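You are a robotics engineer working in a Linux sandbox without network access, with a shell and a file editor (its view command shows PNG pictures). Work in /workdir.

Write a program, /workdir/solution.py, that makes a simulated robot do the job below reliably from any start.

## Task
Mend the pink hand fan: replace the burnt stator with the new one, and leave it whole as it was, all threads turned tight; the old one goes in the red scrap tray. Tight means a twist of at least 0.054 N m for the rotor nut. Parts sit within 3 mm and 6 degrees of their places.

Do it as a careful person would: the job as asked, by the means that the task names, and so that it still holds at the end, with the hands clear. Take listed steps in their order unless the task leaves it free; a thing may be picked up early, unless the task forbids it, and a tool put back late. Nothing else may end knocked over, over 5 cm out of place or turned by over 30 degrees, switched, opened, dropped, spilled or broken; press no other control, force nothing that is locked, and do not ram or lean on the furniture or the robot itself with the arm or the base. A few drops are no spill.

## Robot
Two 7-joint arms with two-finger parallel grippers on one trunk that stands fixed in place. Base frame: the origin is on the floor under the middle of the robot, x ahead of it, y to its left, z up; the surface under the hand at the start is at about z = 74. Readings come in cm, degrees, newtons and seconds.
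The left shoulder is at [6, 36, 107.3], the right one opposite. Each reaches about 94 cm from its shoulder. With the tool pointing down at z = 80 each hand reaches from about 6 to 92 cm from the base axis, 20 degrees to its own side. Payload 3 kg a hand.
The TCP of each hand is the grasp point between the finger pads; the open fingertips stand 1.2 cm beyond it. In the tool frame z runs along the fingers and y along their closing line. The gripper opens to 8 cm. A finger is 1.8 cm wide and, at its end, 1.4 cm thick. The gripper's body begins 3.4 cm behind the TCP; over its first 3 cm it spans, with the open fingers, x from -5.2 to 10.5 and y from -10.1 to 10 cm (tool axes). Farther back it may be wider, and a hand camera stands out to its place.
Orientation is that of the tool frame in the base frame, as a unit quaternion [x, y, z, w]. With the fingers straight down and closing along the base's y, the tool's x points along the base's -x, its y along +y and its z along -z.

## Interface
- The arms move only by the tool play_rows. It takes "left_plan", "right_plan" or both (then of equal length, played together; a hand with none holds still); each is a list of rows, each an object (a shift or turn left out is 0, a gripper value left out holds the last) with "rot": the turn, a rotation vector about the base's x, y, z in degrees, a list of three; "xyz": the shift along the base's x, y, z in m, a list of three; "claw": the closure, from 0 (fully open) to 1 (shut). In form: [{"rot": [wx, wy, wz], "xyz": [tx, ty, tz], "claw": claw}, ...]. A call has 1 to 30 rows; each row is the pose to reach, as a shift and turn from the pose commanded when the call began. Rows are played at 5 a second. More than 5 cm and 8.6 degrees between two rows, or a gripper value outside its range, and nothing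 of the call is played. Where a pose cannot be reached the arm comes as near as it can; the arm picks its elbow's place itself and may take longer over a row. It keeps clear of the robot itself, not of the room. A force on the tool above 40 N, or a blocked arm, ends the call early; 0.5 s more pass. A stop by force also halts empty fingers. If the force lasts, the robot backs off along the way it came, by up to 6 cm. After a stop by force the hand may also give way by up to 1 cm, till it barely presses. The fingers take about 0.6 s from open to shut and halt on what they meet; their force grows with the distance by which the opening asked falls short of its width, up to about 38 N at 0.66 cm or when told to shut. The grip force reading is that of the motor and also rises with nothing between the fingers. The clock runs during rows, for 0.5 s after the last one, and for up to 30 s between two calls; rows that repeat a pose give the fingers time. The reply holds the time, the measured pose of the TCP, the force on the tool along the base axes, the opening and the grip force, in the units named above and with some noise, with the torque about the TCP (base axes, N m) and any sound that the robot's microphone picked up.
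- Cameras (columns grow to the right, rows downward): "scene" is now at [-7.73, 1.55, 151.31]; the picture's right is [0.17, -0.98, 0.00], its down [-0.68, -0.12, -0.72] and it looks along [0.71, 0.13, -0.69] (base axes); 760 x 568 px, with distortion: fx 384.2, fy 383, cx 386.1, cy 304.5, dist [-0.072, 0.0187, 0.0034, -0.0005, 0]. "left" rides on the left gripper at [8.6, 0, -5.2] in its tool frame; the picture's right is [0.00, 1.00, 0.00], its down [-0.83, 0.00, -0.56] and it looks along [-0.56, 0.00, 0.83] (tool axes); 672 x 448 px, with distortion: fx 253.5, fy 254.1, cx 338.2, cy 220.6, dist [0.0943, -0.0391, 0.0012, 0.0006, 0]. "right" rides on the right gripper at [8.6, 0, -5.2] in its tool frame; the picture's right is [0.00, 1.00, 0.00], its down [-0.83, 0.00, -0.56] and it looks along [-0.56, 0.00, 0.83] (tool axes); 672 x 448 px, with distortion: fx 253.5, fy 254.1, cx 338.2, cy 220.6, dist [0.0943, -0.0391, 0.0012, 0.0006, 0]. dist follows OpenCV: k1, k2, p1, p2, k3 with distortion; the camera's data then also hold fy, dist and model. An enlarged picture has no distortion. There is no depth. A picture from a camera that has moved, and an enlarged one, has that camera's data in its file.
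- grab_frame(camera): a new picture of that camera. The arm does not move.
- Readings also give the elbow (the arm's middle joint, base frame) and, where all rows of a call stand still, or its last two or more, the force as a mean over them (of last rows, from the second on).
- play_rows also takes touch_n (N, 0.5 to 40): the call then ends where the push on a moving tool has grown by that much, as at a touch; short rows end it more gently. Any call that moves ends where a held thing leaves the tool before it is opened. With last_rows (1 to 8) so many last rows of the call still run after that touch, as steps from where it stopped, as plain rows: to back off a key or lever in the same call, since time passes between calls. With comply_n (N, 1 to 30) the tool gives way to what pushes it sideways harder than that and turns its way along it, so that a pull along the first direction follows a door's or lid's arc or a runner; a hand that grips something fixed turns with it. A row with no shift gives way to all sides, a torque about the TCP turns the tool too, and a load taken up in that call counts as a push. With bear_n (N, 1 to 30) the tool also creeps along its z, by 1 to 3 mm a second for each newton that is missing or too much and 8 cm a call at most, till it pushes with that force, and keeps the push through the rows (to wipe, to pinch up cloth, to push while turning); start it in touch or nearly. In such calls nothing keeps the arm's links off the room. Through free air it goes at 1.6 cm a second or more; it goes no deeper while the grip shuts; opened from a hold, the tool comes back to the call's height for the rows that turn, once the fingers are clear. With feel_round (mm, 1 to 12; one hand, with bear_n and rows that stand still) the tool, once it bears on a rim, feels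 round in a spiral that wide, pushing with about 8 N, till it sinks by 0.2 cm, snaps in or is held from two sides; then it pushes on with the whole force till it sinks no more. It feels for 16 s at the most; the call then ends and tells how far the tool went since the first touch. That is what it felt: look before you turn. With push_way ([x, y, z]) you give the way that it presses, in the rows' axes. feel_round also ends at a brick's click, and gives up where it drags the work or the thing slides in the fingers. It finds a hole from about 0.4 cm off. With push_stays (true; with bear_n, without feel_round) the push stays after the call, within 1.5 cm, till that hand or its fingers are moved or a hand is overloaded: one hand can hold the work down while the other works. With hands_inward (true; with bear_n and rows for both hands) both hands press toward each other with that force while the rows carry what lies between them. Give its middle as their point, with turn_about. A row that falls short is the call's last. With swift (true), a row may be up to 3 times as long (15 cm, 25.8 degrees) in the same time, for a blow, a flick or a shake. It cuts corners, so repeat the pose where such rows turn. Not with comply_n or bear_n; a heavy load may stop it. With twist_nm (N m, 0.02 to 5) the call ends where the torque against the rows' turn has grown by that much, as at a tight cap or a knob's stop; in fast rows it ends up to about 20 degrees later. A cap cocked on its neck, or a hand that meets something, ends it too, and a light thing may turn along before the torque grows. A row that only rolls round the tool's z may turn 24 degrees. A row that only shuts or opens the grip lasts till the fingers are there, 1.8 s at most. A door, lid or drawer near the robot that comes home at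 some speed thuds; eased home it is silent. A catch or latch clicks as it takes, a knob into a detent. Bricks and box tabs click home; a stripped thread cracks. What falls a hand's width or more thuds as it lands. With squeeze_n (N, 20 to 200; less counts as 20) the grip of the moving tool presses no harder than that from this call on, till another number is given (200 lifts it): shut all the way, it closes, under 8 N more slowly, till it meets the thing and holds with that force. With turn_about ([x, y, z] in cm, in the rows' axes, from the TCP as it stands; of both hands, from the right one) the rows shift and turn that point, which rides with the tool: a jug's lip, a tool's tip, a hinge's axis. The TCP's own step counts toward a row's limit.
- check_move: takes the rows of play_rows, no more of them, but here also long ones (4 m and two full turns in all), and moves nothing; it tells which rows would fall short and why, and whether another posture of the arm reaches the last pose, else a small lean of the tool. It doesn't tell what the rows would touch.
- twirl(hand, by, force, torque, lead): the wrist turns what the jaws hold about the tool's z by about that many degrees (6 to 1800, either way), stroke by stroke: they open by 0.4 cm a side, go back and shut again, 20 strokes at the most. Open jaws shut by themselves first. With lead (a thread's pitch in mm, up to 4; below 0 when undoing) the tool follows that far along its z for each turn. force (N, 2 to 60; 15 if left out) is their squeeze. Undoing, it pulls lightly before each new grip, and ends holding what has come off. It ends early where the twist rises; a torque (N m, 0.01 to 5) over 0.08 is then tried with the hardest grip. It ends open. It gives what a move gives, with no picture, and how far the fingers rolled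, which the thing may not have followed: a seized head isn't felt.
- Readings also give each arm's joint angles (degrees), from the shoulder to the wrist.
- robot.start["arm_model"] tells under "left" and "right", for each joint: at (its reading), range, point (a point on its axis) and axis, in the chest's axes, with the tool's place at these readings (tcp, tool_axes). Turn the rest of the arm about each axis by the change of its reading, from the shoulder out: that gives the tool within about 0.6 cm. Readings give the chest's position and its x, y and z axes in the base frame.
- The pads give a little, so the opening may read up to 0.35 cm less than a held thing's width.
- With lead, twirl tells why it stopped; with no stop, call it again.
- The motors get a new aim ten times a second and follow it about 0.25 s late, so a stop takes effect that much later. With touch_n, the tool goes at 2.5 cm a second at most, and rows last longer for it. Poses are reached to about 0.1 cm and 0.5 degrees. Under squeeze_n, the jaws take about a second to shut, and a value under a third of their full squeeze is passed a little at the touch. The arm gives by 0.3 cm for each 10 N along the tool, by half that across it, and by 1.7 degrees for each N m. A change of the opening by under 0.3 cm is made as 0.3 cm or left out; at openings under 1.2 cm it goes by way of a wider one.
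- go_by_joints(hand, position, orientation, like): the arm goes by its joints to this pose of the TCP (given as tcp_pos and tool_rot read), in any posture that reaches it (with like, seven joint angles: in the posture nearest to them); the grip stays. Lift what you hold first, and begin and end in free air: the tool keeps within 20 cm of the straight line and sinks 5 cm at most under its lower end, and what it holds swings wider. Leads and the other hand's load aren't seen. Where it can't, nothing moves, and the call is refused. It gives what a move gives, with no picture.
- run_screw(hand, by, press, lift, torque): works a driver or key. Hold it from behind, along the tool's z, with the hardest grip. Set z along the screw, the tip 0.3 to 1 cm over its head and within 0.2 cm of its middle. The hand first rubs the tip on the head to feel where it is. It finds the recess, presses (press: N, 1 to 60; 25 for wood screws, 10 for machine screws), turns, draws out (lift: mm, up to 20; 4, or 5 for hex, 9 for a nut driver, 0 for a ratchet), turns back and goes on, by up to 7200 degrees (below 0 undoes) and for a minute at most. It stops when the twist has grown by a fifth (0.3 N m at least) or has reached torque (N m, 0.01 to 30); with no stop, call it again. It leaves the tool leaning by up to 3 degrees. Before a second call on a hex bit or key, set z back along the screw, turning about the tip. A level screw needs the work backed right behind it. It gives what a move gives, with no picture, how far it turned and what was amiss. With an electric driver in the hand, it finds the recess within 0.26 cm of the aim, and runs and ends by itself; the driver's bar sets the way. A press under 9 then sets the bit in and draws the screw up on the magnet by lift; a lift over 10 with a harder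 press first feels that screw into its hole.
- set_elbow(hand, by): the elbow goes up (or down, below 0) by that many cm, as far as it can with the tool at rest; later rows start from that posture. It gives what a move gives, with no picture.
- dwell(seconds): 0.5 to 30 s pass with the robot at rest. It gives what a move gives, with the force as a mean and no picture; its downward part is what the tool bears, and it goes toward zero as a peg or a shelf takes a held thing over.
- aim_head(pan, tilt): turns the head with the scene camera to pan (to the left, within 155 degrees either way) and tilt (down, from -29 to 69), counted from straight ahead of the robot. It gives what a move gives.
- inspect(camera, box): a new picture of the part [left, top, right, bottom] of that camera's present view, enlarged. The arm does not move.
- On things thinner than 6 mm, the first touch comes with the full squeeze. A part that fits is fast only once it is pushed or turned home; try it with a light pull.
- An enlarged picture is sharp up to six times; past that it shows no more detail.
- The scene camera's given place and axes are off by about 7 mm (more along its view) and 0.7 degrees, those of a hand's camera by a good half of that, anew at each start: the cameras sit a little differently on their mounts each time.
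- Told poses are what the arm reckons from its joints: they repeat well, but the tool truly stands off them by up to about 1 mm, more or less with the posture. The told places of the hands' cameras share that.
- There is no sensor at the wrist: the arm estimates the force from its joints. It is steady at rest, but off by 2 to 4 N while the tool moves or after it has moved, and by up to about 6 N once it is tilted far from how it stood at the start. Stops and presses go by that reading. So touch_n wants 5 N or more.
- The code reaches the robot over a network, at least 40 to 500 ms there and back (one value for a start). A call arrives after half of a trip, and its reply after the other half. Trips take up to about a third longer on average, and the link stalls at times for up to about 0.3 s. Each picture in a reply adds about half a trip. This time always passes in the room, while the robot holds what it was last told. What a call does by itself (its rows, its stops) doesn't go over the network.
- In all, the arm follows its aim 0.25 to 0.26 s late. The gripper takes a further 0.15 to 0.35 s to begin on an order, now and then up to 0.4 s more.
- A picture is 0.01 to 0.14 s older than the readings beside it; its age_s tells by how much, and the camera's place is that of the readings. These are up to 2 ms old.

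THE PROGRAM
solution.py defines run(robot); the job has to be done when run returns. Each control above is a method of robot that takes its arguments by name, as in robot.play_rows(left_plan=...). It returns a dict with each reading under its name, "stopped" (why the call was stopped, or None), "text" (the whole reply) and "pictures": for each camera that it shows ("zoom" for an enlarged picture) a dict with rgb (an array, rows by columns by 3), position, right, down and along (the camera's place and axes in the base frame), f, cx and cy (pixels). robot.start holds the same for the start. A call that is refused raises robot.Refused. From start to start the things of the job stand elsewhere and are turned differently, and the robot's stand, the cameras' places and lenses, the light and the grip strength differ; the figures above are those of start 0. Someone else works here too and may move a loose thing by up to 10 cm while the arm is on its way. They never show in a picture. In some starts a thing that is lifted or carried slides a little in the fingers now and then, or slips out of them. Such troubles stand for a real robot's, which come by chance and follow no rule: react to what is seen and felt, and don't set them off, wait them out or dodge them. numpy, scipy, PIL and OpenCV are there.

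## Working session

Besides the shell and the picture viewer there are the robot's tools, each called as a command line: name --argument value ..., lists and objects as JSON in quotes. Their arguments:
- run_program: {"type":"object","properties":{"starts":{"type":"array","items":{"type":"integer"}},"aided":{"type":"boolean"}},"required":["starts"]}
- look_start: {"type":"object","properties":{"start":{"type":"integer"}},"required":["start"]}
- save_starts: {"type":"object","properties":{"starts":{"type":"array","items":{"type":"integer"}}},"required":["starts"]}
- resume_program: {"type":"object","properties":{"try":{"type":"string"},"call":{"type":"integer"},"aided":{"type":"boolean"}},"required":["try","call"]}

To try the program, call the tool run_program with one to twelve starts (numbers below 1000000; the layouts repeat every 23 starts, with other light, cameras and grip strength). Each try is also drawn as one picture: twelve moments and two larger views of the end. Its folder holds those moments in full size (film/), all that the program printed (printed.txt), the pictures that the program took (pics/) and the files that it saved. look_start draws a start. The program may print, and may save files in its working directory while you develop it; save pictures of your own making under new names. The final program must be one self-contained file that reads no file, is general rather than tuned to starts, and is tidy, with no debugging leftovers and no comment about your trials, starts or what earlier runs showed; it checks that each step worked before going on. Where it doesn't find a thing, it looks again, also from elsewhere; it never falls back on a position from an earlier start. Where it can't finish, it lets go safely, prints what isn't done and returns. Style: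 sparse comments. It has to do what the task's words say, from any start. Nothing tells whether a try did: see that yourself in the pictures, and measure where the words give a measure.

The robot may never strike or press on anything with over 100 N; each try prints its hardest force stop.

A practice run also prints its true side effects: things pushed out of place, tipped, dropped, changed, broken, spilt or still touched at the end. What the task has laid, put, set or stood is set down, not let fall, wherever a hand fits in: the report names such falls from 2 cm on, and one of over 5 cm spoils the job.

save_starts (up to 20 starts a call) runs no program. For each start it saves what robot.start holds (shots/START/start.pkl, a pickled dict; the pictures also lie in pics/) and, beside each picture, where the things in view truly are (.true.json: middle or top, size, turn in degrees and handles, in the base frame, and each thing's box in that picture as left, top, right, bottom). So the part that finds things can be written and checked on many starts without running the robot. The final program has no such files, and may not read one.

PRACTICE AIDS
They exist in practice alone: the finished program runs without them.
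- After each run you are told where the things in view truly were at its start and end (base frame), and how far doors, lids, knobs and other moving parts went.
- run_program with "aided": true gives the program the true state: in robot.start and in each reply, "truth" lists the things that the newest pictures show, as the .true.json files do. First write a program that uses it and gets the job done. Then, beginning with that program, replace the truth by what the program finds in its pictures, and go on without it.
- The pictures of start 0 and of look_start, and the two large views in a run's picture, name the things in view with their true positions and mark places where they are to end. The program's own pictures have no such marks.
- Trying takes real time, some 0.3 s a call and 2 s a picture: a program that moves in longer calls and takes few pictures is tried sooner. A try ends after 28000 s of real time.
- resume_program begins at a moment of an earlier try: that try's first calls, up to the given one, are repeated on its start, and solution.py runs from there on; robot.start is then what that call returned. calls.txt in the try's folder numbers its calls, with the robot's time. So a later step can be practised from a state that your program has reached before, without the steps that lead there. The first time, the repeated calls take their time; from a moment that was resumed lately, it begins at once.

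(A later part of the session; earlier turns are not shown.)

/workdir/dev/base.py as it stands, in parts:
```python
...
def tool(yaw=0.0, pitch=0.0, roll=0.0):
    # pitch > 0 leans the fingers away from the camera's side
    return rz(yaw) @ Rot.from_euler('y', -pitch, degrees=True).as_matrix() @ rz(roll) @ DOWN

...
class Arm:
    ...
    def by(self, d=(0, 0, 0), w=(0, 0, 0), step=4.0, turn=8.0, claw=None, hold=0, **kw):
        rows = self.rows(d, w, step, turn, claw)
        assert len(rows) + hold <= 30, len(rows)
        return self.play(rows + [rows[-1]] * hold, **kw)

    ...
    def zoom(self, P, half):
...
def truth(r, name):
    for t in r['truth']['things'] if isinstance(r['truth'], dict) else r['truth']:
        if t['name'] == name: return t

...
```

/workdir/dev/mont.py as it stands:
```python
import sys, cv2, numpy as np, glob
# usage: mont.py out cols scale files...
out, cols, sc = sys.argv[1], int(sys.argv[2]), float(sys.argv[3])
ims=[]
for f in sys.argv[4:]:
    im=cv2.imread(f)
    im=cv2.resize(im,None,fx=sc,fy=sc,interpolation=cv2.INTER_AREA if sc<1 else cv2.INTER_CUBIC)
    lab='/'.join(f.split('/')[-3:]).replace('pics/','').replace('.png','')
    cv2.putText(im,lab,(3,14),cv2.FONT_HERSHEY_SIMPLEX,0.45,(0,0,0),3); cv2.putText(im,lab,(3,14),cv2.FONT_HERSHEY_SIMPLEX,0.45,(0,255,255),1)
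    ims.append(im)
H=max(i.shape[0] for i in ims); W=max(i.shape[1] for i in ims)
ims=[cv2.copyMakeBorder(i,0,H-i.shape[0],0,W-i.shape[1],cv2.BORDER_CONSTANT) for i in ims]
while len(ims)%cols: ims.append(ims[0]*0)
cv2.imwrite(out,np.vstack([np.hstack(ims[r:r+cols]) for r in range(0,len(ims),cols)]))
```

View /workdir/view/a.png

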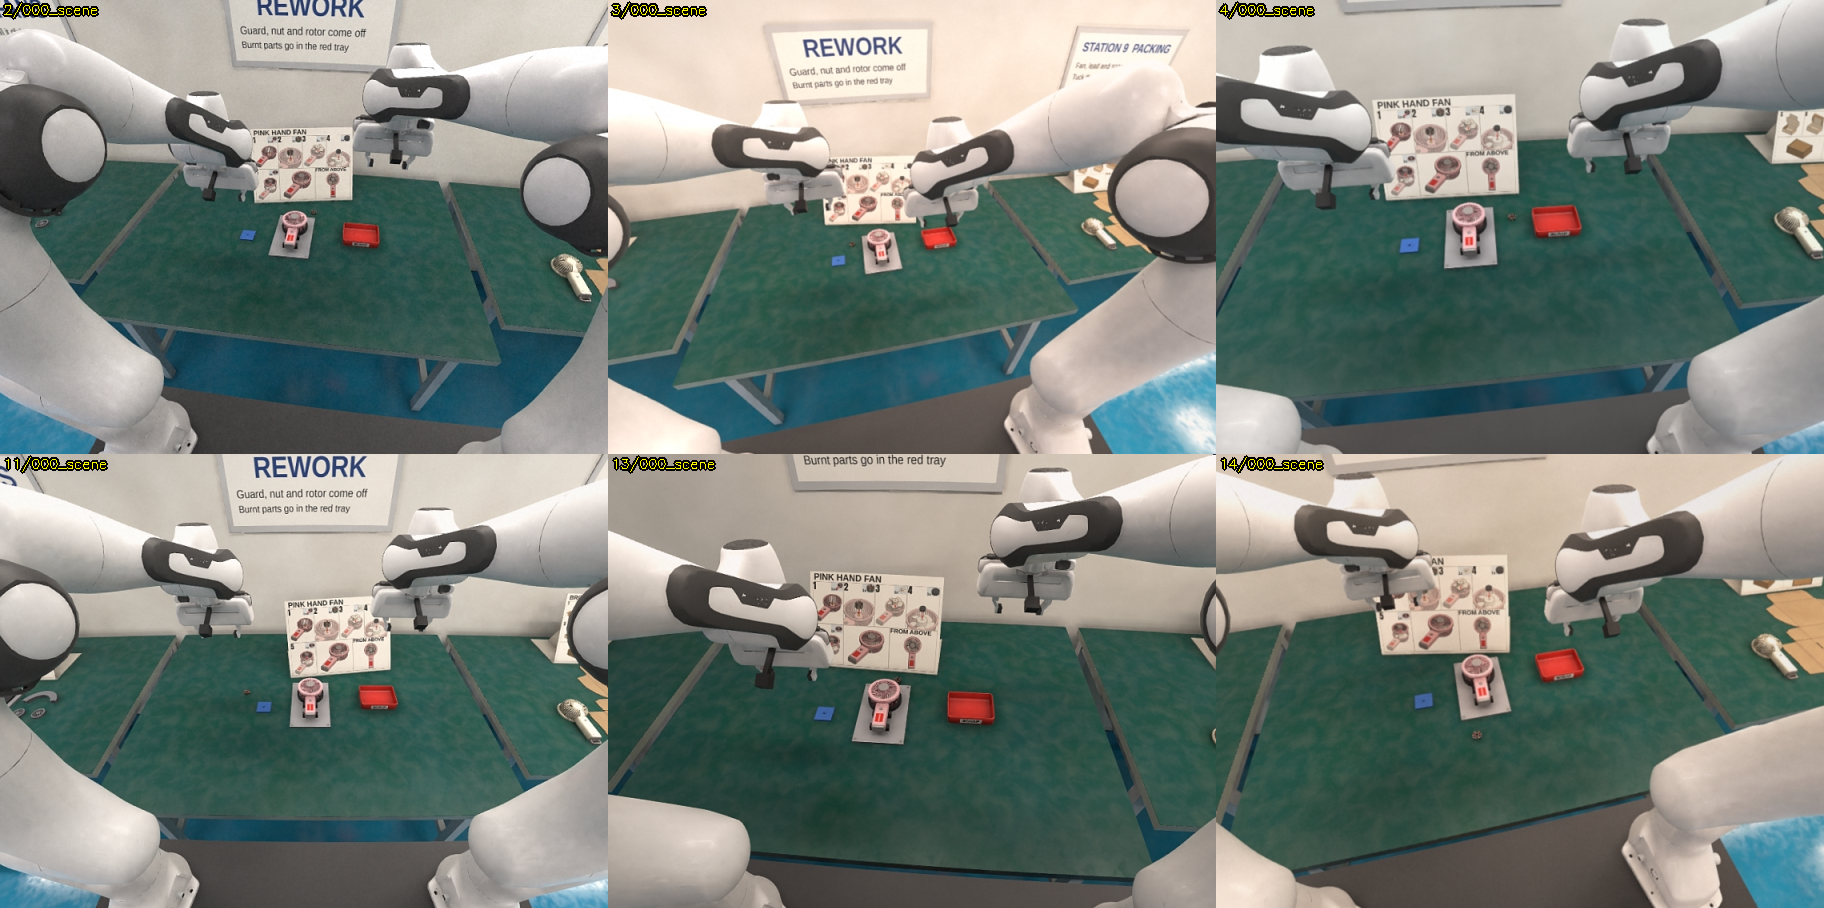

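```bash
cd /workdir; python3 dev/mont.py view/a.png 3 0.9 runs/004_start0/pics/{008_left,009_zoom,017_left,018_zoom,023_left,024_zoom}.png runs/008_start0/pics/{015_zoom,016_right,033_zoom}.png; python3 dev/mont.py view/b.png 3 0.9 runs/009_start0/pics/{045_left,046_zoom,048_zoom}.png runs/014_start0/pics/{165,172,179,184,195,196}_zoom.png;  python3 dev/mont.py view/c.png 3 0.9 runs/015_start0/pics/{198_zoom,207_zoom,209_zoom,217_left,220_zoom,222_zoom}.png runs/016_start0/pics/{236,246,255}_zoom.png
```

```text
(no output)
```

View /workdir/view/a.png

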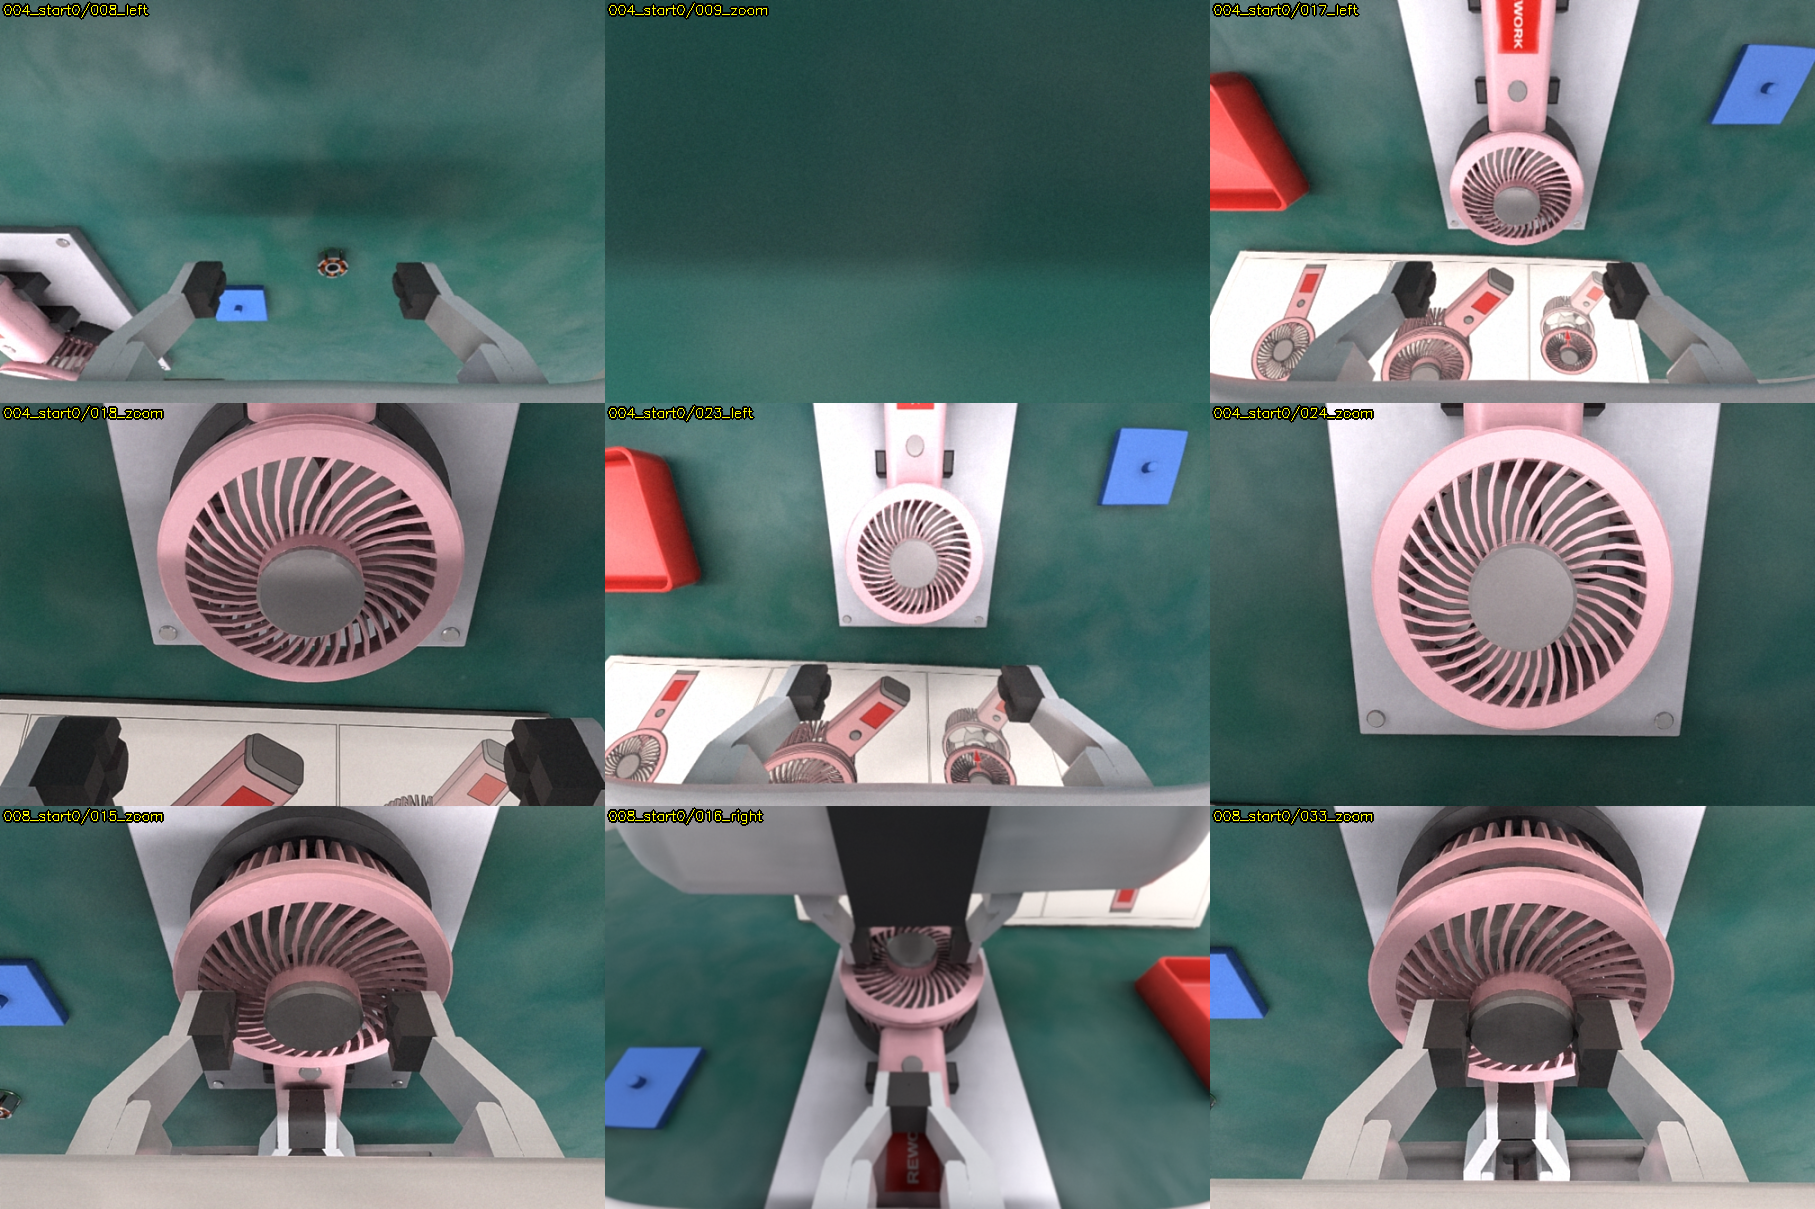

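View /workdir/view/b.png

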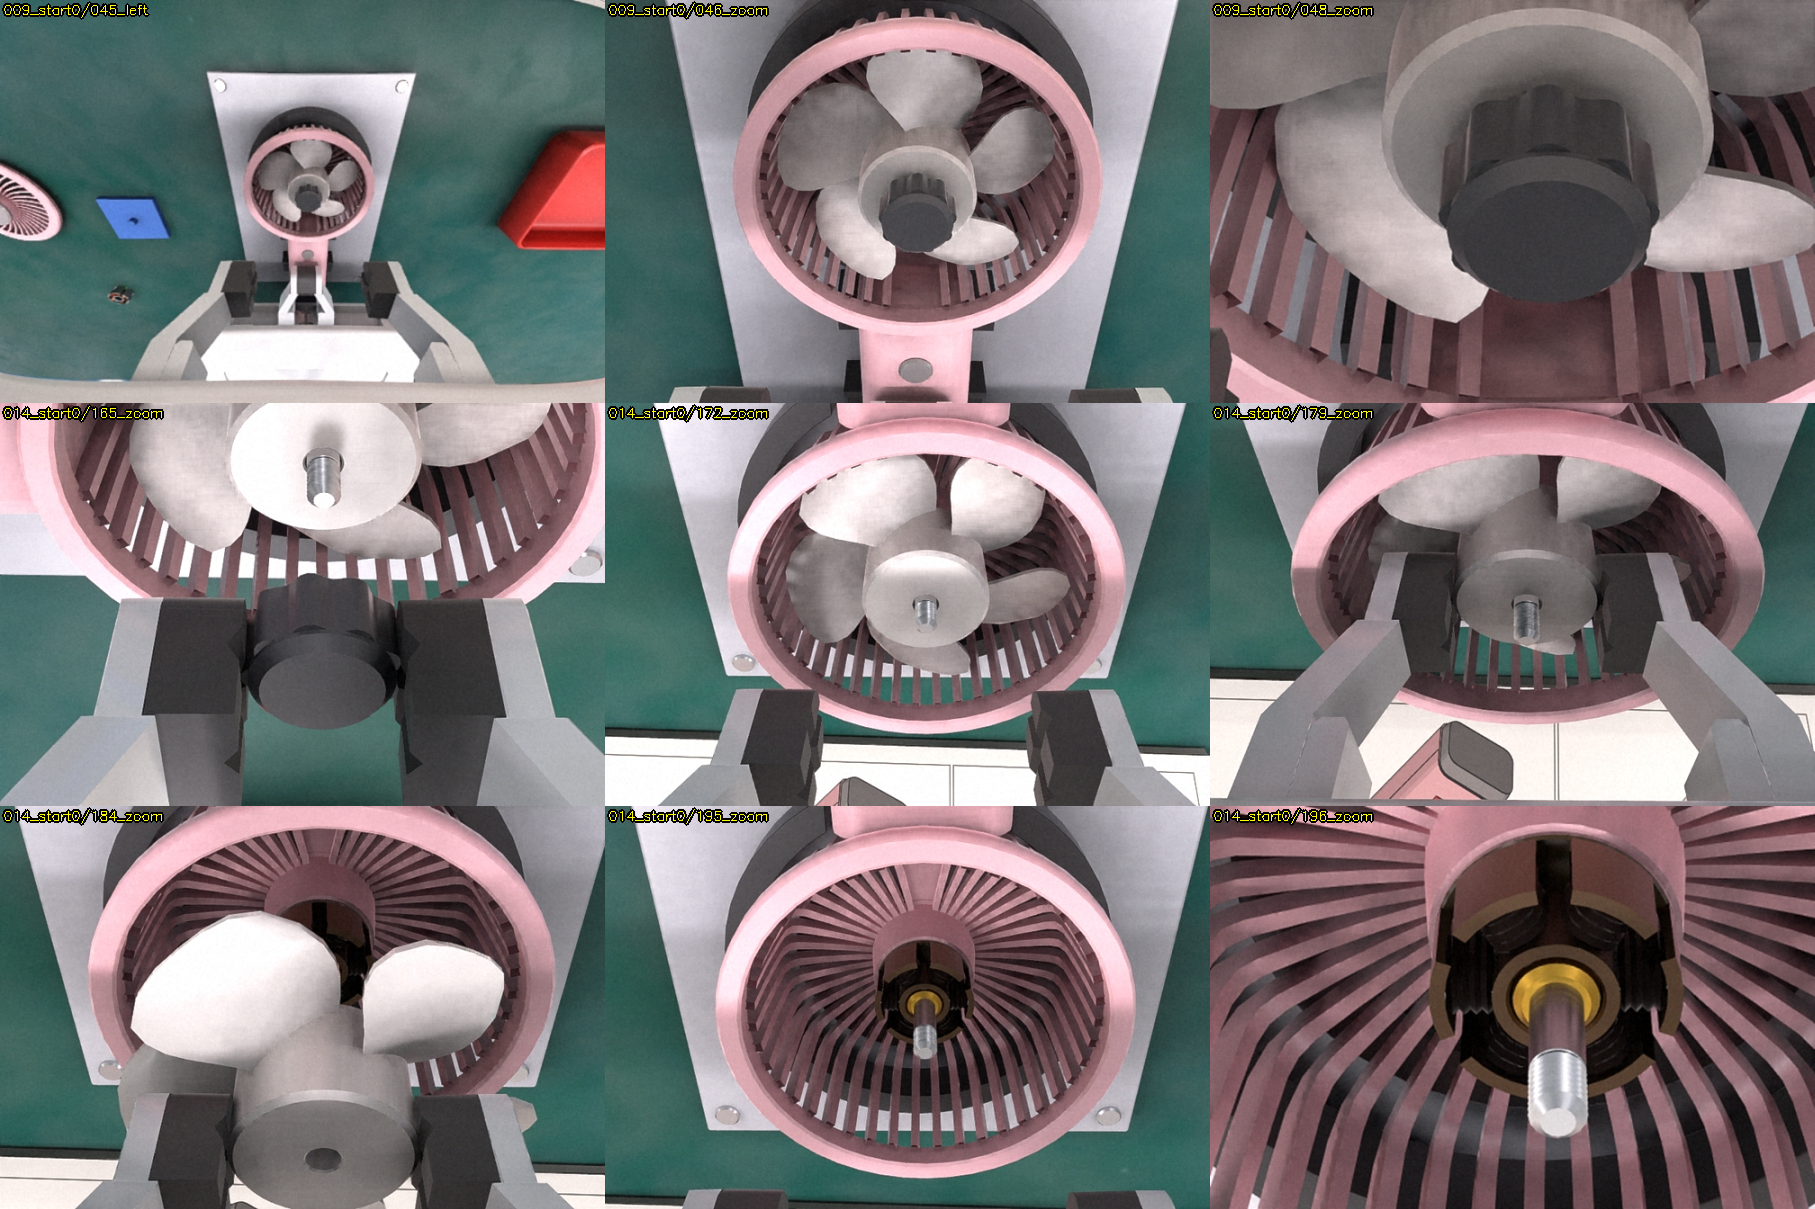

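View /workdir/view/c.png

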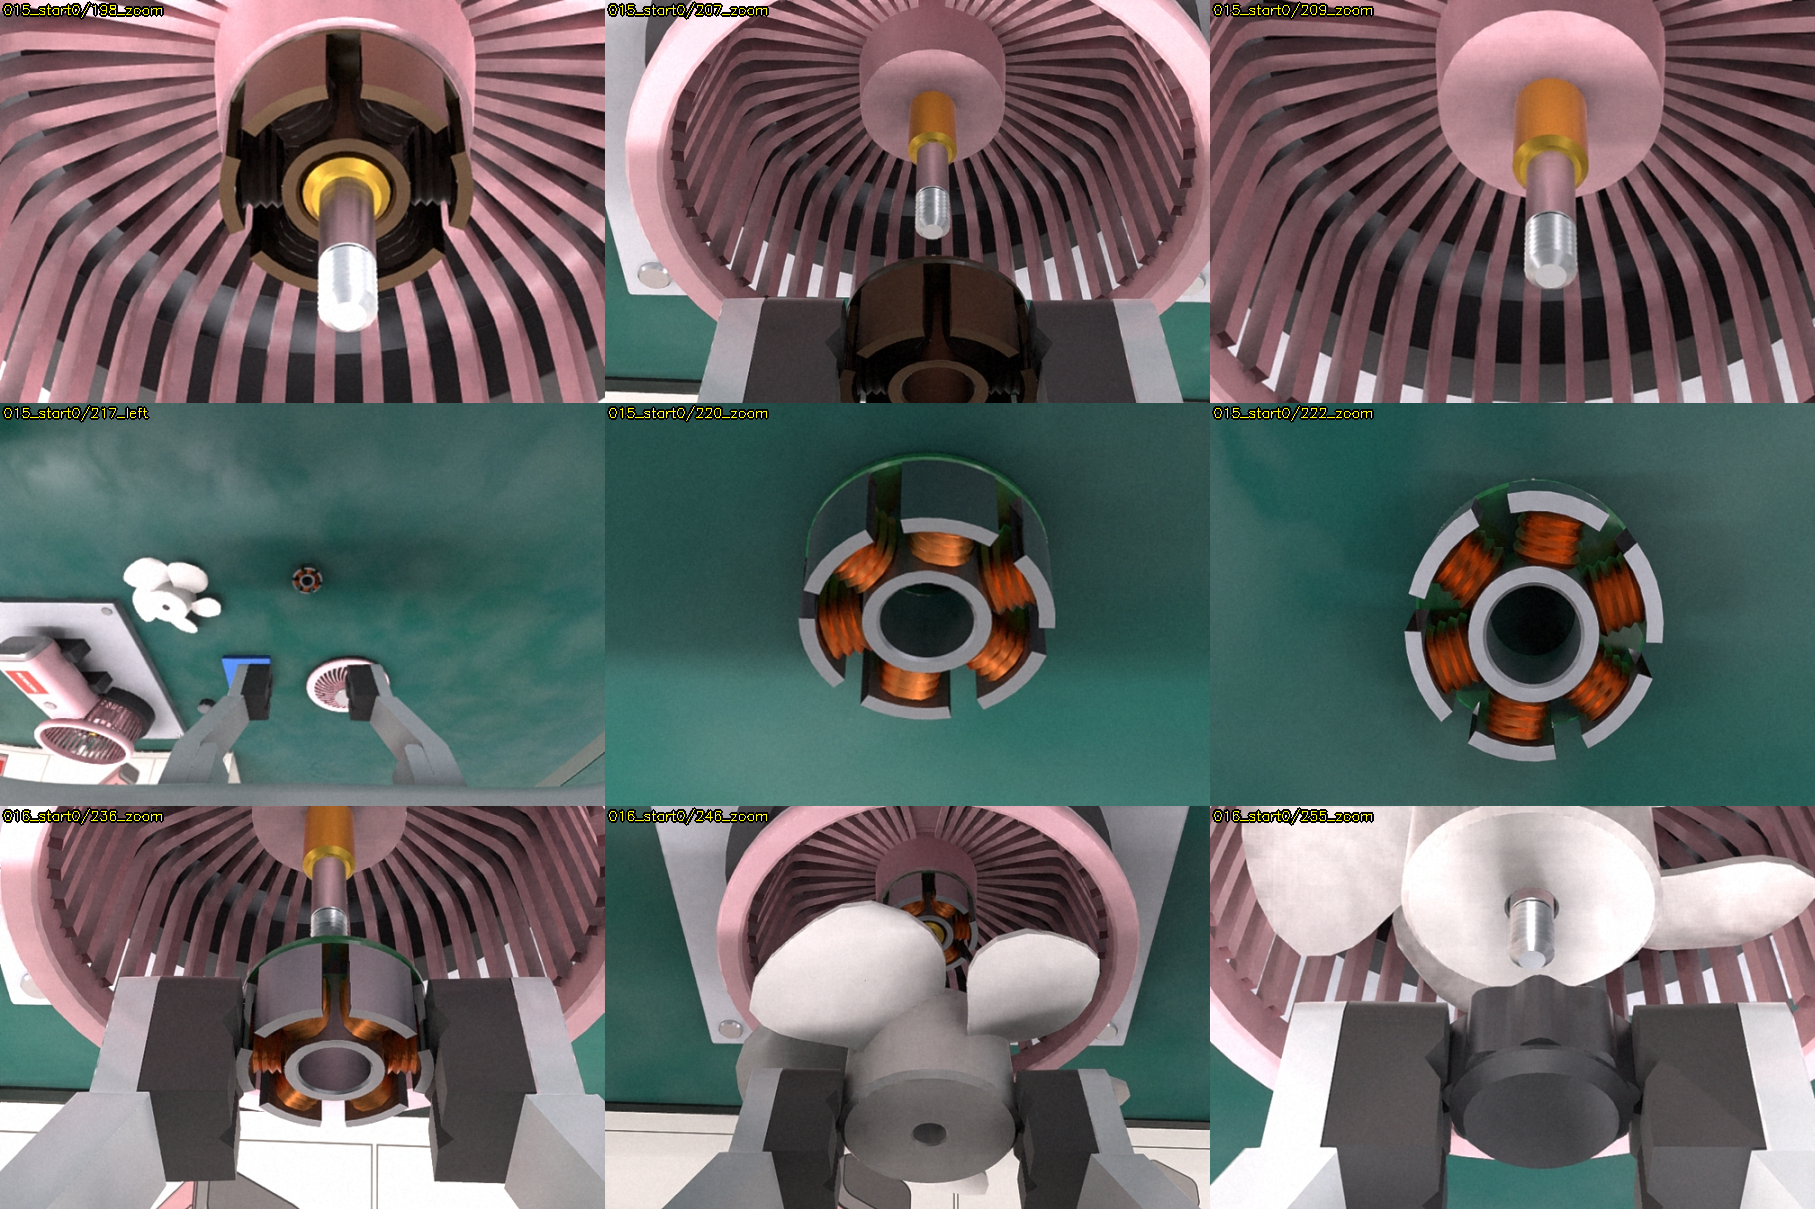

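```bash
cd /workdir; cat dev/e12.py dev/e13.py | head -60; cut -c1-170 runs/019_start0/printed.txt | head -60; python3 - <<'E'
import pickle,numpy as np
S=pickle.load(open('shots/0/start.pkl','rb'))
m=S['arm_model']['left']
for k in m: print(k,np.round(m[k],2).tolist())
print({k:(v if k!='rgb' else v.shape) for k,v in S['pictures']['left'].items()})
print([k for k in S])
E
```

```text
def run(robot):
    L, R = Arm(robot, 'left'), Arm(robot, 'right')
    tot = 1468
    def line(r): print(tot, truth(r, 'rotor nut')['centre'][2], truth(r, 'rotor nut')['yaw'], 'ro', truth(r, 'white rotor')['yaw'], 'fan', truth(r, 'pink hand fan')['yaw'], 'hand %.1f' % yaw_of(L), L.F, L.M[2], L.w, r['left_grip_force'], r['left_joint angles'][6], r['stopped'] and r['stopped'][:90], [l for l in r['text'].split('\n') if 'heard' in l])
    def back():
        L.play([{'claw': 0.65}], quiet=True)
        L.by(w=[0, 0, 80 - yaw_of(L)], turn=22, quiet=True)
        z = truth(L.r, 'rotor nut')['centre'][2]
        L.go([73.97, 16.08, z + 0.85], tool(80), quiet=True)
        L.play([{'claw': 1}], quiet=True)
    for a in (270, 270):
        back()
        r = L.by([0, 0, -0.06], w=[0, 0, -a], turn=20, quiet=True); tot += a
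        line(r)
    back()
    for k in range(22):
        r = L.by(w=[0, 0, -12], turn=6, hold=2, quiet=True); tot += 12
        line(r)
def run(robot):
    L, R = Arm(robot, 'left'), Arm(robot, 'right')
    def line(r): print(truth(r, 'rotor nut')['centre'][2], truth(r, 'rotor nut')['yaw'], 'ro', truth(r, 'white rotor')['yaw'], 'fan', truth(r, 'pink hand fan')['yaw'], truth(r, 'pink hand fan')['centre'], 'hand %.1f' % yaw_of(L))
    line(L.r)
    L.grip(2.8)
    L.go(L.p, tool(0))
    for tq, f in ((0.07, 15), (0.07, 15), (0.08, 20), (0.1, 15)):
        r = L.take(robot.twirl(hand='left', by=400, force=f, torque=tq, lead=0.8)); brief(r, 'left'); line(r)
        L.go([73.97, 16.08, 80.35], tool(0), quiet=True)
79.5 123.0 ro -90.0 fan -90.0 [69.8, 16.1, 77.2] hand 79.4
t=524.1 left pos [73.94, 16.08, 80.38] F [-0.5, -0.3, 1.3] M [0.01, 0.02, -0.1] w 2.79 g 0.2 stop None
t=526.8 left pos [73.99, 16.07, 80.36] F [0.1, -0.7, 0.5] M [0.19, 0.2, -0.19] w 2.79 g 0.0 stop None
t=543.1 left pos [73.89, 16.09, 80.42] F [-0.3, -1.7, -0.3] M [0.25, 0.23, -0.21] w 2.98 g 0.0 stop the twist at the wrist rose to the torque asked for
     fingers rolled: 137.0 | strokes: 3 | stopped: the twist at the wrist rose to the torque asked for
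79.4 -28.0 ro -89.0 fan -90.0 [69.7, 16.0, 77.2] hand -102.0
t=558.3 left pos [73.98, 16.03, 80.42] F [0.3, -0.3, 0.7] M [0.08, 0.21, -0.17] w 2.98 g 0.0 stop the twist at the wrist rose to the torque asked for
     fingers rolled: 2.0 | strokes: 2 | stopped: the twist at the wrist rose to the torque asked for
79.4 -25.0 ro -89.0 fan -89.0 [69.7, 16.0, 77.2] hand -8.8
t=572.1 left pos [74.03, 16.02, 80.35] F [-0.3, -2.2, 0.8] M [0.16, 0.12, -0.01] w 2.9 g 0.1 stop the twist at the wrist rose to the torque asked for
     fingers rolled: 12.0 | strokes: 2 | stopped: the twist at the wrist rose to the torque asked for
79.4 -29.0 ro -88.0 fan -89.0 [69.7, 16.0, 77.2] hand -15.6
t=586.1 left pos [73.98, 15.99, 80.37] F [0.2, 0.0, -0.9] M [0.04, 0.22, -0.03] w 3.0 g 0.0 stop the twist at the wrist rose to the torque asked for
     fingers rolled: 3.0 | strokes: 2 | stopped: the twist at the wrist rose to the torque asked for
79.4 -30.0 ro -89.0 fan -89.0 [69.7, 16.0, 77.2] hand -17.9
at [-5.28, -23.32, 0.79, 149.42, 0.21, 53.91, -4.9]
range [[-164.0, 164.0], [-99.0, 99.0], [-164.0, 164.0], [6.0, 174.0], [-164.0, 164.0], [-33.0, 179.0], [-209.0, 119.0]]
point [[6.0, 36.0, 0.0], [6.0, 36.0, 0.0], [-6.46, 34.85, 29.02], [1.1, 35.43, 32.28], [36.86, 38.37, 16.32], [36.86, 38.37, 16.32], [45.63, 39.11, 5.62]]
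axis [[0.0, 0.0, -1.0], [-0.09, 1.0, 0.0], [0.39, 0.04, -0.92], [-0.08, 1.0, 0.01], [-0.81, -0.07, 0.59], [-0.08, 1.0, 0.0], [0.0, -0.0, 1.0]]Traceback (most recent call last):
  File "<stdin>", line 4, in <module>
    return _wrapfunc(a, 'round', decimals=decimals, out=out)
    return _wrapit(obj, method, *args, **kwds)
    result = getattr(arr, method)(*args, **kwds)
numpy._core._exceptions._UFuncOutputCastingError: Cannot cast ufunc 'multiply' output from dtype('float64') to dtype('bool') with casting rule 'same_kind'
```

```bash
cd /workdir; cut -c1-150 runs/018_start0/printed.txt | tail -16;  cut -c1-150 runs/020_start0/printed.txt | head -70; cat dev/e14.py | head -40; python3 - <<'E'
import pickle,numpy as np
S=pickle.load(open('shots/0/start.pkl','rb'))
m=S['arm_model']['left']
print(list(m), m['tcp'], S['arm_model']['right']['range'])
print({k:(v if k!='rgb' else v.shape) for k,v in S['pictures']['left'].items()})
print([k for k in S])
E
```

```text
2092 79.5 39.0 ro -89.0 fan -90.0 hand -4.7 [ 1.  -0.6 -0.3] -0.09 1.79 17.5 13.9 None []
2104 79.5 27.0 ro -89.0 fan -90.0 hand -16.6 [1.6 0.2 0.6] -0.09 1.79 17.3 3.1 None []
2116 79.5 15.0 ro -89.0 fan -90.0 hand -28.8 [ 1.1 -0.9  1.5] -0.04 1.79 17.3 -7.8 None []
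2128 79.5 3.0 ro -89.0 fan -90.0 hand -40.6 [-1.  -1.2  0.9] -0.08 1.79 17.4 -18.3 None []
2140 79.5 -9.0 ro -90.0 fan -90.0 hand -52.7 [ 0.6 -0.7  0.2] -0.18 1.79 17.7 -29.0 None []
2152 79.5 -20.0 ro -90.0 fan -90.0 hand -64.7 [-0.6 -1.7 -1.1] -0.02 1.79 17.5 -39.8 None []
2164 79.5 -31.0 ro -90.0 fan -90.0 hand -76.5 [-1.  -1.8 -0.7] 0.03 1.79 17.0 -50.3 None []
2176 79.5 -32.0 ro -91.0 fan -91.0 hand -88.5 [ 2.  -2.2  0.2] 0.05 1.83 18.2 -61.3 None []
2188 79.5 -32.0 ro -91.0 fan -91.0 hand -100.6 [ 2.5 -0.6  0.2] -0.04 1.82 18.1 -72.1 None []
2200 79.5 -34.0 ro -92.0 fan -93.0 hand -112.3 [ 2.8 -1.   2.1] 0.05 1.79 17.8 -82.8 None []
2212 79.5 -33.0 ro -92.0 fan -92.0 hand -124.5 [ 3.4 -3.   1.7] -0.09 1.85 19.4 -93.9 None []
2224 79.5 -33.0 ro -92.0 fan -92.0 hand -136.5 [-0.2 -1.5  0. ] -0.02 1.79 17.5 -104.7 None []
2236 79.6 -38.0 ro -96.0 fan -96.0 hand -148.7 [ 2.2 -4.4  1. ] 0.0 1.81 18.3 -116.0 None []
2248 79.6 -37.0 ro -96.0 fan -96.0 hand -160.4 [ 3.  -1.4  2.1] 0.07 1.85 18.9 -126.8 None []
2260 79.6 -36.0 ro -95.0 fan -95.0 hand -172.4 [ 2.7 -2.2  2.9] 0.09 1.79 17.2 -137.8 None []
2272 79.6 -36.0 ro -95.0 fan -95.0 hand -184.6 [ 2.5 -2.   1.3] 0.0 1.85 19.0 -149.1 None []
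t=588.6 left pos [74.01, 16.11, 80.38] F [0.1, -0.6, 0.0] M [-0.03, 0.13, 0.05] w 2.7 g 0.2 stop None
t=593.0 left pos [73.9, 15.99, 80.28] F [0.9, -0.5, 1.4] M [0.03, 0.07, -0.09] w 2.7 g 0.0 stop None
t=594.2 right pos [51.99, 15.97, 84.03] F [1.5, -2.6, -1.1] M [0.16, -0.14, 0.36] w 5.17 g 0.0 stop None
t=596.0 right pos [61.89, 16.02, 81.97] F [2.2, -1.2, -2.0] M [0.09, -0.3, 0.18] w 5.17 g 0.1 stop None
t=598.5 right pos [61.92, 16.03, 77.76] F [2.7, 0.5, -1.1] M [0.07, -0.21, 0.12] w 5.17 g 0.0 stop None
t=600.2 right pos [61.89, 16.01, 77.73] F [2.8, -0.1, -0.9] M [0.09, -0.18, 0.2] w 3.58 g 37.9 stop None
t=601.6 left pos [73.9, 16.03, 80.29] F [1.2, -0.4, 1.0] M [0.04, 0.17, -0.09] w 1.85 g 17.8 stop None
      T rotor nut [73.9, 16.0, 79.8] y-30.0 t0 z[79.3, 80.3]; pink hand fan [69.7, 16.0, 77.6] y-90.0 t0 z[75.2, 80.0]
zero rel 60.0 fan -90.0 hand -150.3 Mz 0.417 own -0.12 1.85 17.6 [61.87 16.01 78.1 ] []
20 rel 59.0 fan -90.0 hand -153.0 Mz 0.338 own 0.11 1.83 18.2 [61.87 16.01 78.1 ] []
20 rel 59.0 fan -90.0 hand -156.0 Mz 0.365 own 0.01 1.83 17.9 [61.86 16.01 78.09] []
20 rel 59.0 fan -90.0 hand -159.0 Mz 0.364 own -0.03 1.82 17.5 [61.89 16.01 78.09] []
20 rel 60.0 fan -90.0 hand -162.2 Mz 0.212 own -0.06 1.79 18.2 [61.86 16.01 78.1 ] []
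20 rel 59.0 fan -90.0 hand -165.2 Mz 0.112 own -0.06 1.79 18.5 [61.88 16.01 78.1 ] []
20 rel 59.0 fan -90.0 hand -168.1 Mz 0.071 own -0.09 1.79 18.2 [61.87 16.01 78.09] []
20 rel 58.0 fan -90.0 hand -171.1 Mz 0.073 own 0.07 1.79 18.4 [61.87 16.01 78.09] []
20 rel 59.0 fan -90.0 hand -173.9 Mz 0.193 own 0.18 1.81 18.9 [61.87 16.01 78.09] []
20 rel 59.0 fan -90.0 hand -176.8 Mz 0.307 own 0.08 1.83 19.5 [61.89 16.   78.11] []
20 rel 59.0 fan -90.0 hand -179.8 Mz 0.312 own -0.14 1.83 19.6 [61.88 16.01 78.1 ] []
20 rel 59.0 fan -90.0 hand -182.9 Mz 0.376 own 0.03 1.83 19.6 [61.88 16.   78.09] []
20 rel 59.0 fan -90.0 hand -186.3 Mz 0.451 own 0.02 1.82 19.5 [61.87 16.01 78.09] []
38 rel 59.0 fan -90.0 hand -189.1 Mz 0.419 own 0.06 1.78 38.2 [61.87 16.01 78.09] []
38 rel 59.0 fan -90.0 hand -191.9 Mz 0.522 own 0.02 1.78 38.1 [61.88 16.01 78.09] []
38 rel 58.0 fan -90.0 hand -195.1 Mz 0.533 own 0.06 1.77 37.7 [61.88 16.01 78.1 ] []
38 rel 58.0 fan -90.0 hand -197.9 Mz 0.501 own 0.21 1.77 38.1 [61.87 16.02 78.1 ] []
38 rel 58.0 fan -90.0 hand -200.6 Mz 0.383 own 0.26 1.77 38.0 [61.87 16.01 78.09] []
38 rel 58.0 fan -90.0 hand -203.7 Mz 0.356 own 0.31 1.77 37.9 [61.87 16.04 78.09] []
38 rel 58.0 fan -90.0 hand -206.8 Mz 0.365 own 0.18 1.79 37.9 [61.89 16.01 78.08] []
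38 rel 58.0 fan -90.0 hand -209.7 Mz 0.388 own 0.1 1.79 37.7 [61.88 16.01 78.09] []
38 rel 58.0 fan -90.0 hand -212.6 Mz 0.372 own 0.14 1.79 37.8 [61.88 16.01 78.09] []
38 rel 58.0 fan -90.0 hand -215.7 Mz 0.505 own 0.13 1.79 37.9 [61.88 16.01 78.09] []
38 rel 59.0 fan -90.0 hand -219.3 Mz 0.530 own -0.07 1.78 37.8 [61.88 16.01 78.09] []
38 rel 59.0 fan -90.0 hand -222.1 Mz 0.586 own -0.11 1.78 38.2 [61.89 16.01 78.09] []
t=677.5 left pos [73.9, 16.02, 80.74] F [0.7, -0.7, 0.9] M [0.36, 0.06, -0.15] w 2.78 g 0.1 stop None
open rel 60.0 fan -90.0 hand -222.1 Mz 0.707 own -0.15 2.78 0.2 [61.88 16.   78.08] []
def run(robot):
    L, R = Arm(robot, 'left'), Arm(robot, 'right')
    L.grip(2.8)
    L.go([73.92, 16.05, 80.35], tool(-150))
    R.go([52, 16, 84], tool(0, 50, 180), claw=0.35)
    R.go([61.9, 16, 82], step=2)
    R.go([61.9, 16, 77.7], step=0.5, touch_n=6)
    R.grip(0)
    L.grip(0, squeeze_n=20)
    rows = [{'xyz': [0, 0, 0.002]}, {'xyz': [0, 0, 0.004]}]
    r = robot.play_rows(left_plan=rows, right_plan=rows); L.take(r); R.take(r); st(r, 'fan', 'nut')
    def line(tag):
        r = robot.dwell(seconds=1.5); L.take(r); R.take(r)
        m = R.M + np.cross((R.p - L.p) / 100, R.F)
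        print(tag, 'rel', truth(r, 'rotor nut')['yaw'] - truth(r, 'pink hand fan')['yaw'], 'fan', truth(r, 'pink hand fan')['yaw'], 'hand %.1f' % yaw_of(L), 'Mz %.3f' % m[2], 'own', L.M[2], L.w, r['left_grip_force'], R.p, [l for l in r['text'].split('\n') if 'heard' in l])
    line('zero')
    for sq in (20, 38):
        for k in range(12):
            r = L.by(w=[0, 0, -3], quiet=True, squeeze_n=sq)
            if 'heard' in r['text']: brief(r, 'left')
            line(sq)
    L.grip(2.8)
    line('open')
['at', 'range', 'point', 'axis', 'slides', 'tcp', 'tool_axes'] [45.62, 39.14, -4.38] [[-164.0, 164.0], [-99.0, 99.0], [-164.0, 164.0], [6.0, 174.0], [-164.0, 164.0], [-33.0, 179.0], [-209.0, 119.0]]
{'position': array([ 36.96,  39.17, 108.08]), 'right': array([0.0037, 1.    , 0.0024]), 'down': array([ 0.8282, -0.0044,  0.5604]), 'along': array([ 0.5604,  0.    , -0.8282]), 'f': 253.5, 'cx': 338.2, 'cy': 220.6, 'fy': 254.1, 'dist': array([ 0.0943, -0.0391,  0.0012,  0.0006,  0.    ]), 'model': 'radial', 'age_s': 0.031, 'rgb': (448, 672, 3)}
['stopped', 'text', 'time', 'left_tcp_pos', 'left_tool_rot', 'left_ft_force', 'left_moment', 'left_gripper_width', 'left_grip_force', 'left_joint angles', 'left_elbow', 'right_tcp_pos', 'right_tool_rot', 'right_ft_force', 'right_moment', 'right_gripper_width', 'right_grip_force', 'right_joint angles', 'right_elbow', 'chest position', 'chest axes', 'head pan, tilt', 'pictures', 'arm_model']
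```

```bash
cd /workdir; cat > dev/e15.py <<'E'
def run(robot):
    L = Arm(robot, 'left')
    G = np.array(truth(robot.start, 'front guard')['centre']); G[2] = 80
    cmd, yaw, pit = L.p.copy(), 0, 0
    def go(p, y, pi=0, **kw):
        nonlocal cmd, yaw, pit
        p = np.array(p, float)
        w = Rot.from_matrix(tool(y, pi) @ tool(yaw, pit).T).as_rotvec(degrees=True)
        L.by(p - cmd, w, quiet=True, **kw); cmd, yaw, pit = p, y, pi
        return np.round(L.p - cmd, 2)
    for d, y, pi in (((0,0,10),0,0), ((0,0,4),0,0), ((0,0,4),80,0), ((0,0,10),80,0), ((0,0,10),-90,0), ((0,0,4),-90,0), ((0,0,4),-180,0), ((0,0,10),-180,0), ((0,6,7),-180,0), ((0,-6,7),-180,0), ((-2,0,7),-180,-20), ((-2,0,7),-90,0), ((-2,0,7),0,20), ((0,0,7),0,0)):
        print(d, y, pi, go(G + d, y, pi), np.round(Rot.from_matrix(L.R @ tool(y, pi).T).as_rotvec(degrees=True), 2))
        L.zoom(G - [0, 0, 0.5], 5.6)
    for rep in range(3):
        go(G + [3 - 3 * rep, -3, 12], 0); print('down', go(G + [0, 0, 9], 0), end=' ')
        for k in range(8): print(go(cmd - [0, 0, 0.3], 0), end=' ')
        print()
    for rep in range(4):
        go(G + [3 - 2 * rep, 3 - 2 * rep, 12], 0); go(G + [0, 0, 9], 0); print('servo', np.round(L.p - G, 2)[:2], end=' ')
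        for k in range(7):
            e = (G - L.p) * [1, 1, 0]
            go(cmd + 0.7 * e - [0, 0, 0.25], 0); print(np.round(L.p - G, 2)[:2], end=' ')
        print()
    print('small x')
    for dx in [0.04] * 8 + [-0.04] * 8:
        go(cmd + [dx, 0, 0], 0); print(np.round(L.p - G, 2), end=' ')
    print('small y')
    for dx in [0.04] * 8 + [-0.04] * 8:
        go(cmd + [0, dx, 0], 0); print(np.round(L.p - G, 2), end=' ')
E
cat dev/base.py dev/e15.py > solution.py
```

```text
(no output)
```

run_program --starts '[0]' --aided true

```text
start 0: the program ran to its end; ended at 120 s after 126 calls; force stops 0; side effects: none; picture: runs/021_start0/film.png
truly, at the start (base frame, cm): new stator middle [55.9, 39.3, 74.6], turned -10.0 degrees; white rotor middle [74.2, 16.0, 77.8], turned -90.0 degrees; front guard middle [74.0, 16.0, 79.6], turned -90.0 degrees; rework scrap top [72.0, -9.0, 74.4], turned -90.0 degrees; red scrap tray middle [72.0, -9.0, 75.5], turned -90.0 degrees; spare part peg middle [68.0, 33.0, 74.6], turned -90.0 degrees; pink hand fan middle [69.9, 16.0, 77.2], turned -90.0 degrees
truly, at the end (base frame, cm): new stator middle [55.9, 39.3, 74.6], turned -10.0 degrees; white rotor middle [74.2, 16.0, 77.8], turned -90.0 degrees; front guard middle [74.0, 16.0, 79.6], turned -90.0 degrees; rework scrap top [72.0, -9.0, 74.4], turned -90.0 degrees; pink hand fan middle [69.9, 16.0, 77.2], turned -90.0 degrees; spare part peg middle [68.0, 33.0, 74.6], turned -90.0 degrees; leaflet middle [94.7, 7.0, 87.3], turned -92.0 degrees; red scrap tray middle [72.0, -9.0, 75.5], turned -90.0 degrees
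(0, 0, 10) 0 0 [0.07 0.15 0.  ] [ 0.11  0.   -0.23]
(0, 0, 4) 0 0 [-0.01  0.05 -0.08] [ 0.11  0.   -0.23]
(0, 0, 4) 80 0 [ 0.   -0.02 -0.07] [-0.09 -0.07 -0.14]
(0, 0, 10) 80 0 [-0.03  0.06 -0.09] [-0.01 -0.16 -0.3 ]
(0, 0, 10) -90 0 [ 0.01  0.   -0.04] [ 0.08 -0.24 -0.16]
(0, 0, 4) -90 0 [ 0.01  0.   -0.06] [ 0.16 -0.32 -0.  ]
(0, 0, 4) -180 0 [ 0.07 -0.02 -0.07] [ 0.   -0.23 -0.23]
(0, 0, 10) -180 0 [ 0.    0.03 -0.03] [ 0.   -0.23 -0.  ]
(0, 6, 7) -180 0 [ 0.01  0.03 -0.09] [-0.11 -0.23 -0.  ]
(0, -6, 7) -180 0 [0.02 0.13 0.03] [ 0.   -0.23 -0.  ]
(-2, 0, 7) -180 -20 [ 0.04 -0.03 -0.08] [-0.03  0.08 -0.47]
(-2, 0, 7) -90 0 [ 0.08 -0.03 -0.06] [ 0.   -0.16  0.16]
(-2, 0, 7) 0 20 [ 0.01 -0.02 -0.03] [-0.07 -0.04 -0.25]
(0, 0, 7) 0 0 [ 0.03  0.   -0.01] [ 0.34  0.11 -0.11]
down [-0.01 -0.01  0.05] [-0.02  0.03 -0.03] [0.01 0.   0.02] [-0.01  0.03 -0.01] [-0.01  0.02 -0.06] [0.01 0.02 0.04] [-0.01  0.04 -0.05] [0.02 0.01 0.05] [0.   0.02 0.02] 
down [-0.02  0.03  0.  ] [ 0.02  0.03 -0.01] [0.04 0.04 0.02] [0.03 0.04 0.01] [ 0.05  0.03 -0.01] [0.02 0.03 0.03] [0.02 0.05 0.03] [0.02 0.04 0.01] [ 0.03  0.04 -0.  ] 
down [0.04 0.02 0.06] [0.03 0.05 0.03] [0.02 0.04 0.05] [0.05 0.03 0.05] [0.01 0.03 0.03] [0.02 0.06 0.02] [ 0.02  0.04 -0.03] [ 0.03  0.07 -0.  ] [0.04 0.03 0.06] 
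servo [0.04 0.1 ] [-0.04 -0.07] [0.   0.05] [ 0.03 -0.03] [0.03 0.02] [-0.02 -0.01] [-0.02  0.02] [-0.03  0.01] 
servo [0.01 0.09] [ 0.02 -0.02] [ 0.02 -0.02] [-0.04 -0.03] [-0.04 -0.01] [0.07 0.01] [-0.02  0.  ] [-0.01  0.02] 
servo [0.02 0.04] [0.01 0.04] [ 0.04 -0.02] [-0.04 -0.01] [-0.06  0.01] [-0.03  0.  ] [0.02 0.01] [0.03 0.01] 
servo [0.03 0.03] [-0.02  0.04] [ 0.01 -0.09] [0.01 0.03] [-0.06  0.02] [-0.04  0.04] [ 0.03 -0.07] [0.   0.05] 
small x
[0.01 0.04 7.29] [0.12 0.07 7.29] [0.11 0.06 7.29] [0.11 0.06 7.29] [ 0.22 -0.05  7.29] [ 0.22 -0.04  7.3 ] [ 0.35 -0.01  7.29] [ 0.35 -0.01  7.29] [ 0.35 -0.01  7.29] [ 0.23 -0.02  7.31] [0.27 0.   7.29] [ 0.18 -0.01  7.27] [ 0.19 -0.01  7.27] [ 0.07 -0.04  7.26] [ 0.09 -0.02  7.24] [-0.01 -0.03  7.2 ] small y
[-0.03  0.08  7.25] [-0.03  0.07  7.25] [-0.03  0.07  7.25] [-0.05  0.18  7.23] [-0.05  0.17  7.23] [0.05 0.28 7.22] [0.05 0.28 7.23] [0.05 0.28 7.23] [0.05 0.28 7.23] [0.05 0.28 7.23] [0.03 0.17 7.23] [0.02 0.17 7.22] [0.03 0.17 7.23] [-0.04  0.06  7.21] [-0.04  0.06  7.21] [-0.04  0.06  7.21]
```

```bash
cd /workdir; python3 dev/mont.py view/a.png 4 0.68 $(ls runs/021_start0/pics/*zoom.png | head -12); cat runs/021_start0/pics/002_zoom.json; ls runs/021_start0/pics | head -12
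```

```text
{"position": [65.36, 16.17, 95.17], "right": [0.0037, 1.0, 0.0026], "down": [0.8276, -0.0045, 0.5614], "along": [0.5614, 0.0001, -0.8276], "f": 719.0, "cx": 343.5, "cy": 294.7, "age_s": 0.045}000_left.json
000_left.png
000_right.json
000_right.png
000_scene.json
000_scene.png
002_zoom.json
002_zoom.png
005_zoom.json
005_zoom.png
007_zoom.json
007_zoom.png
```

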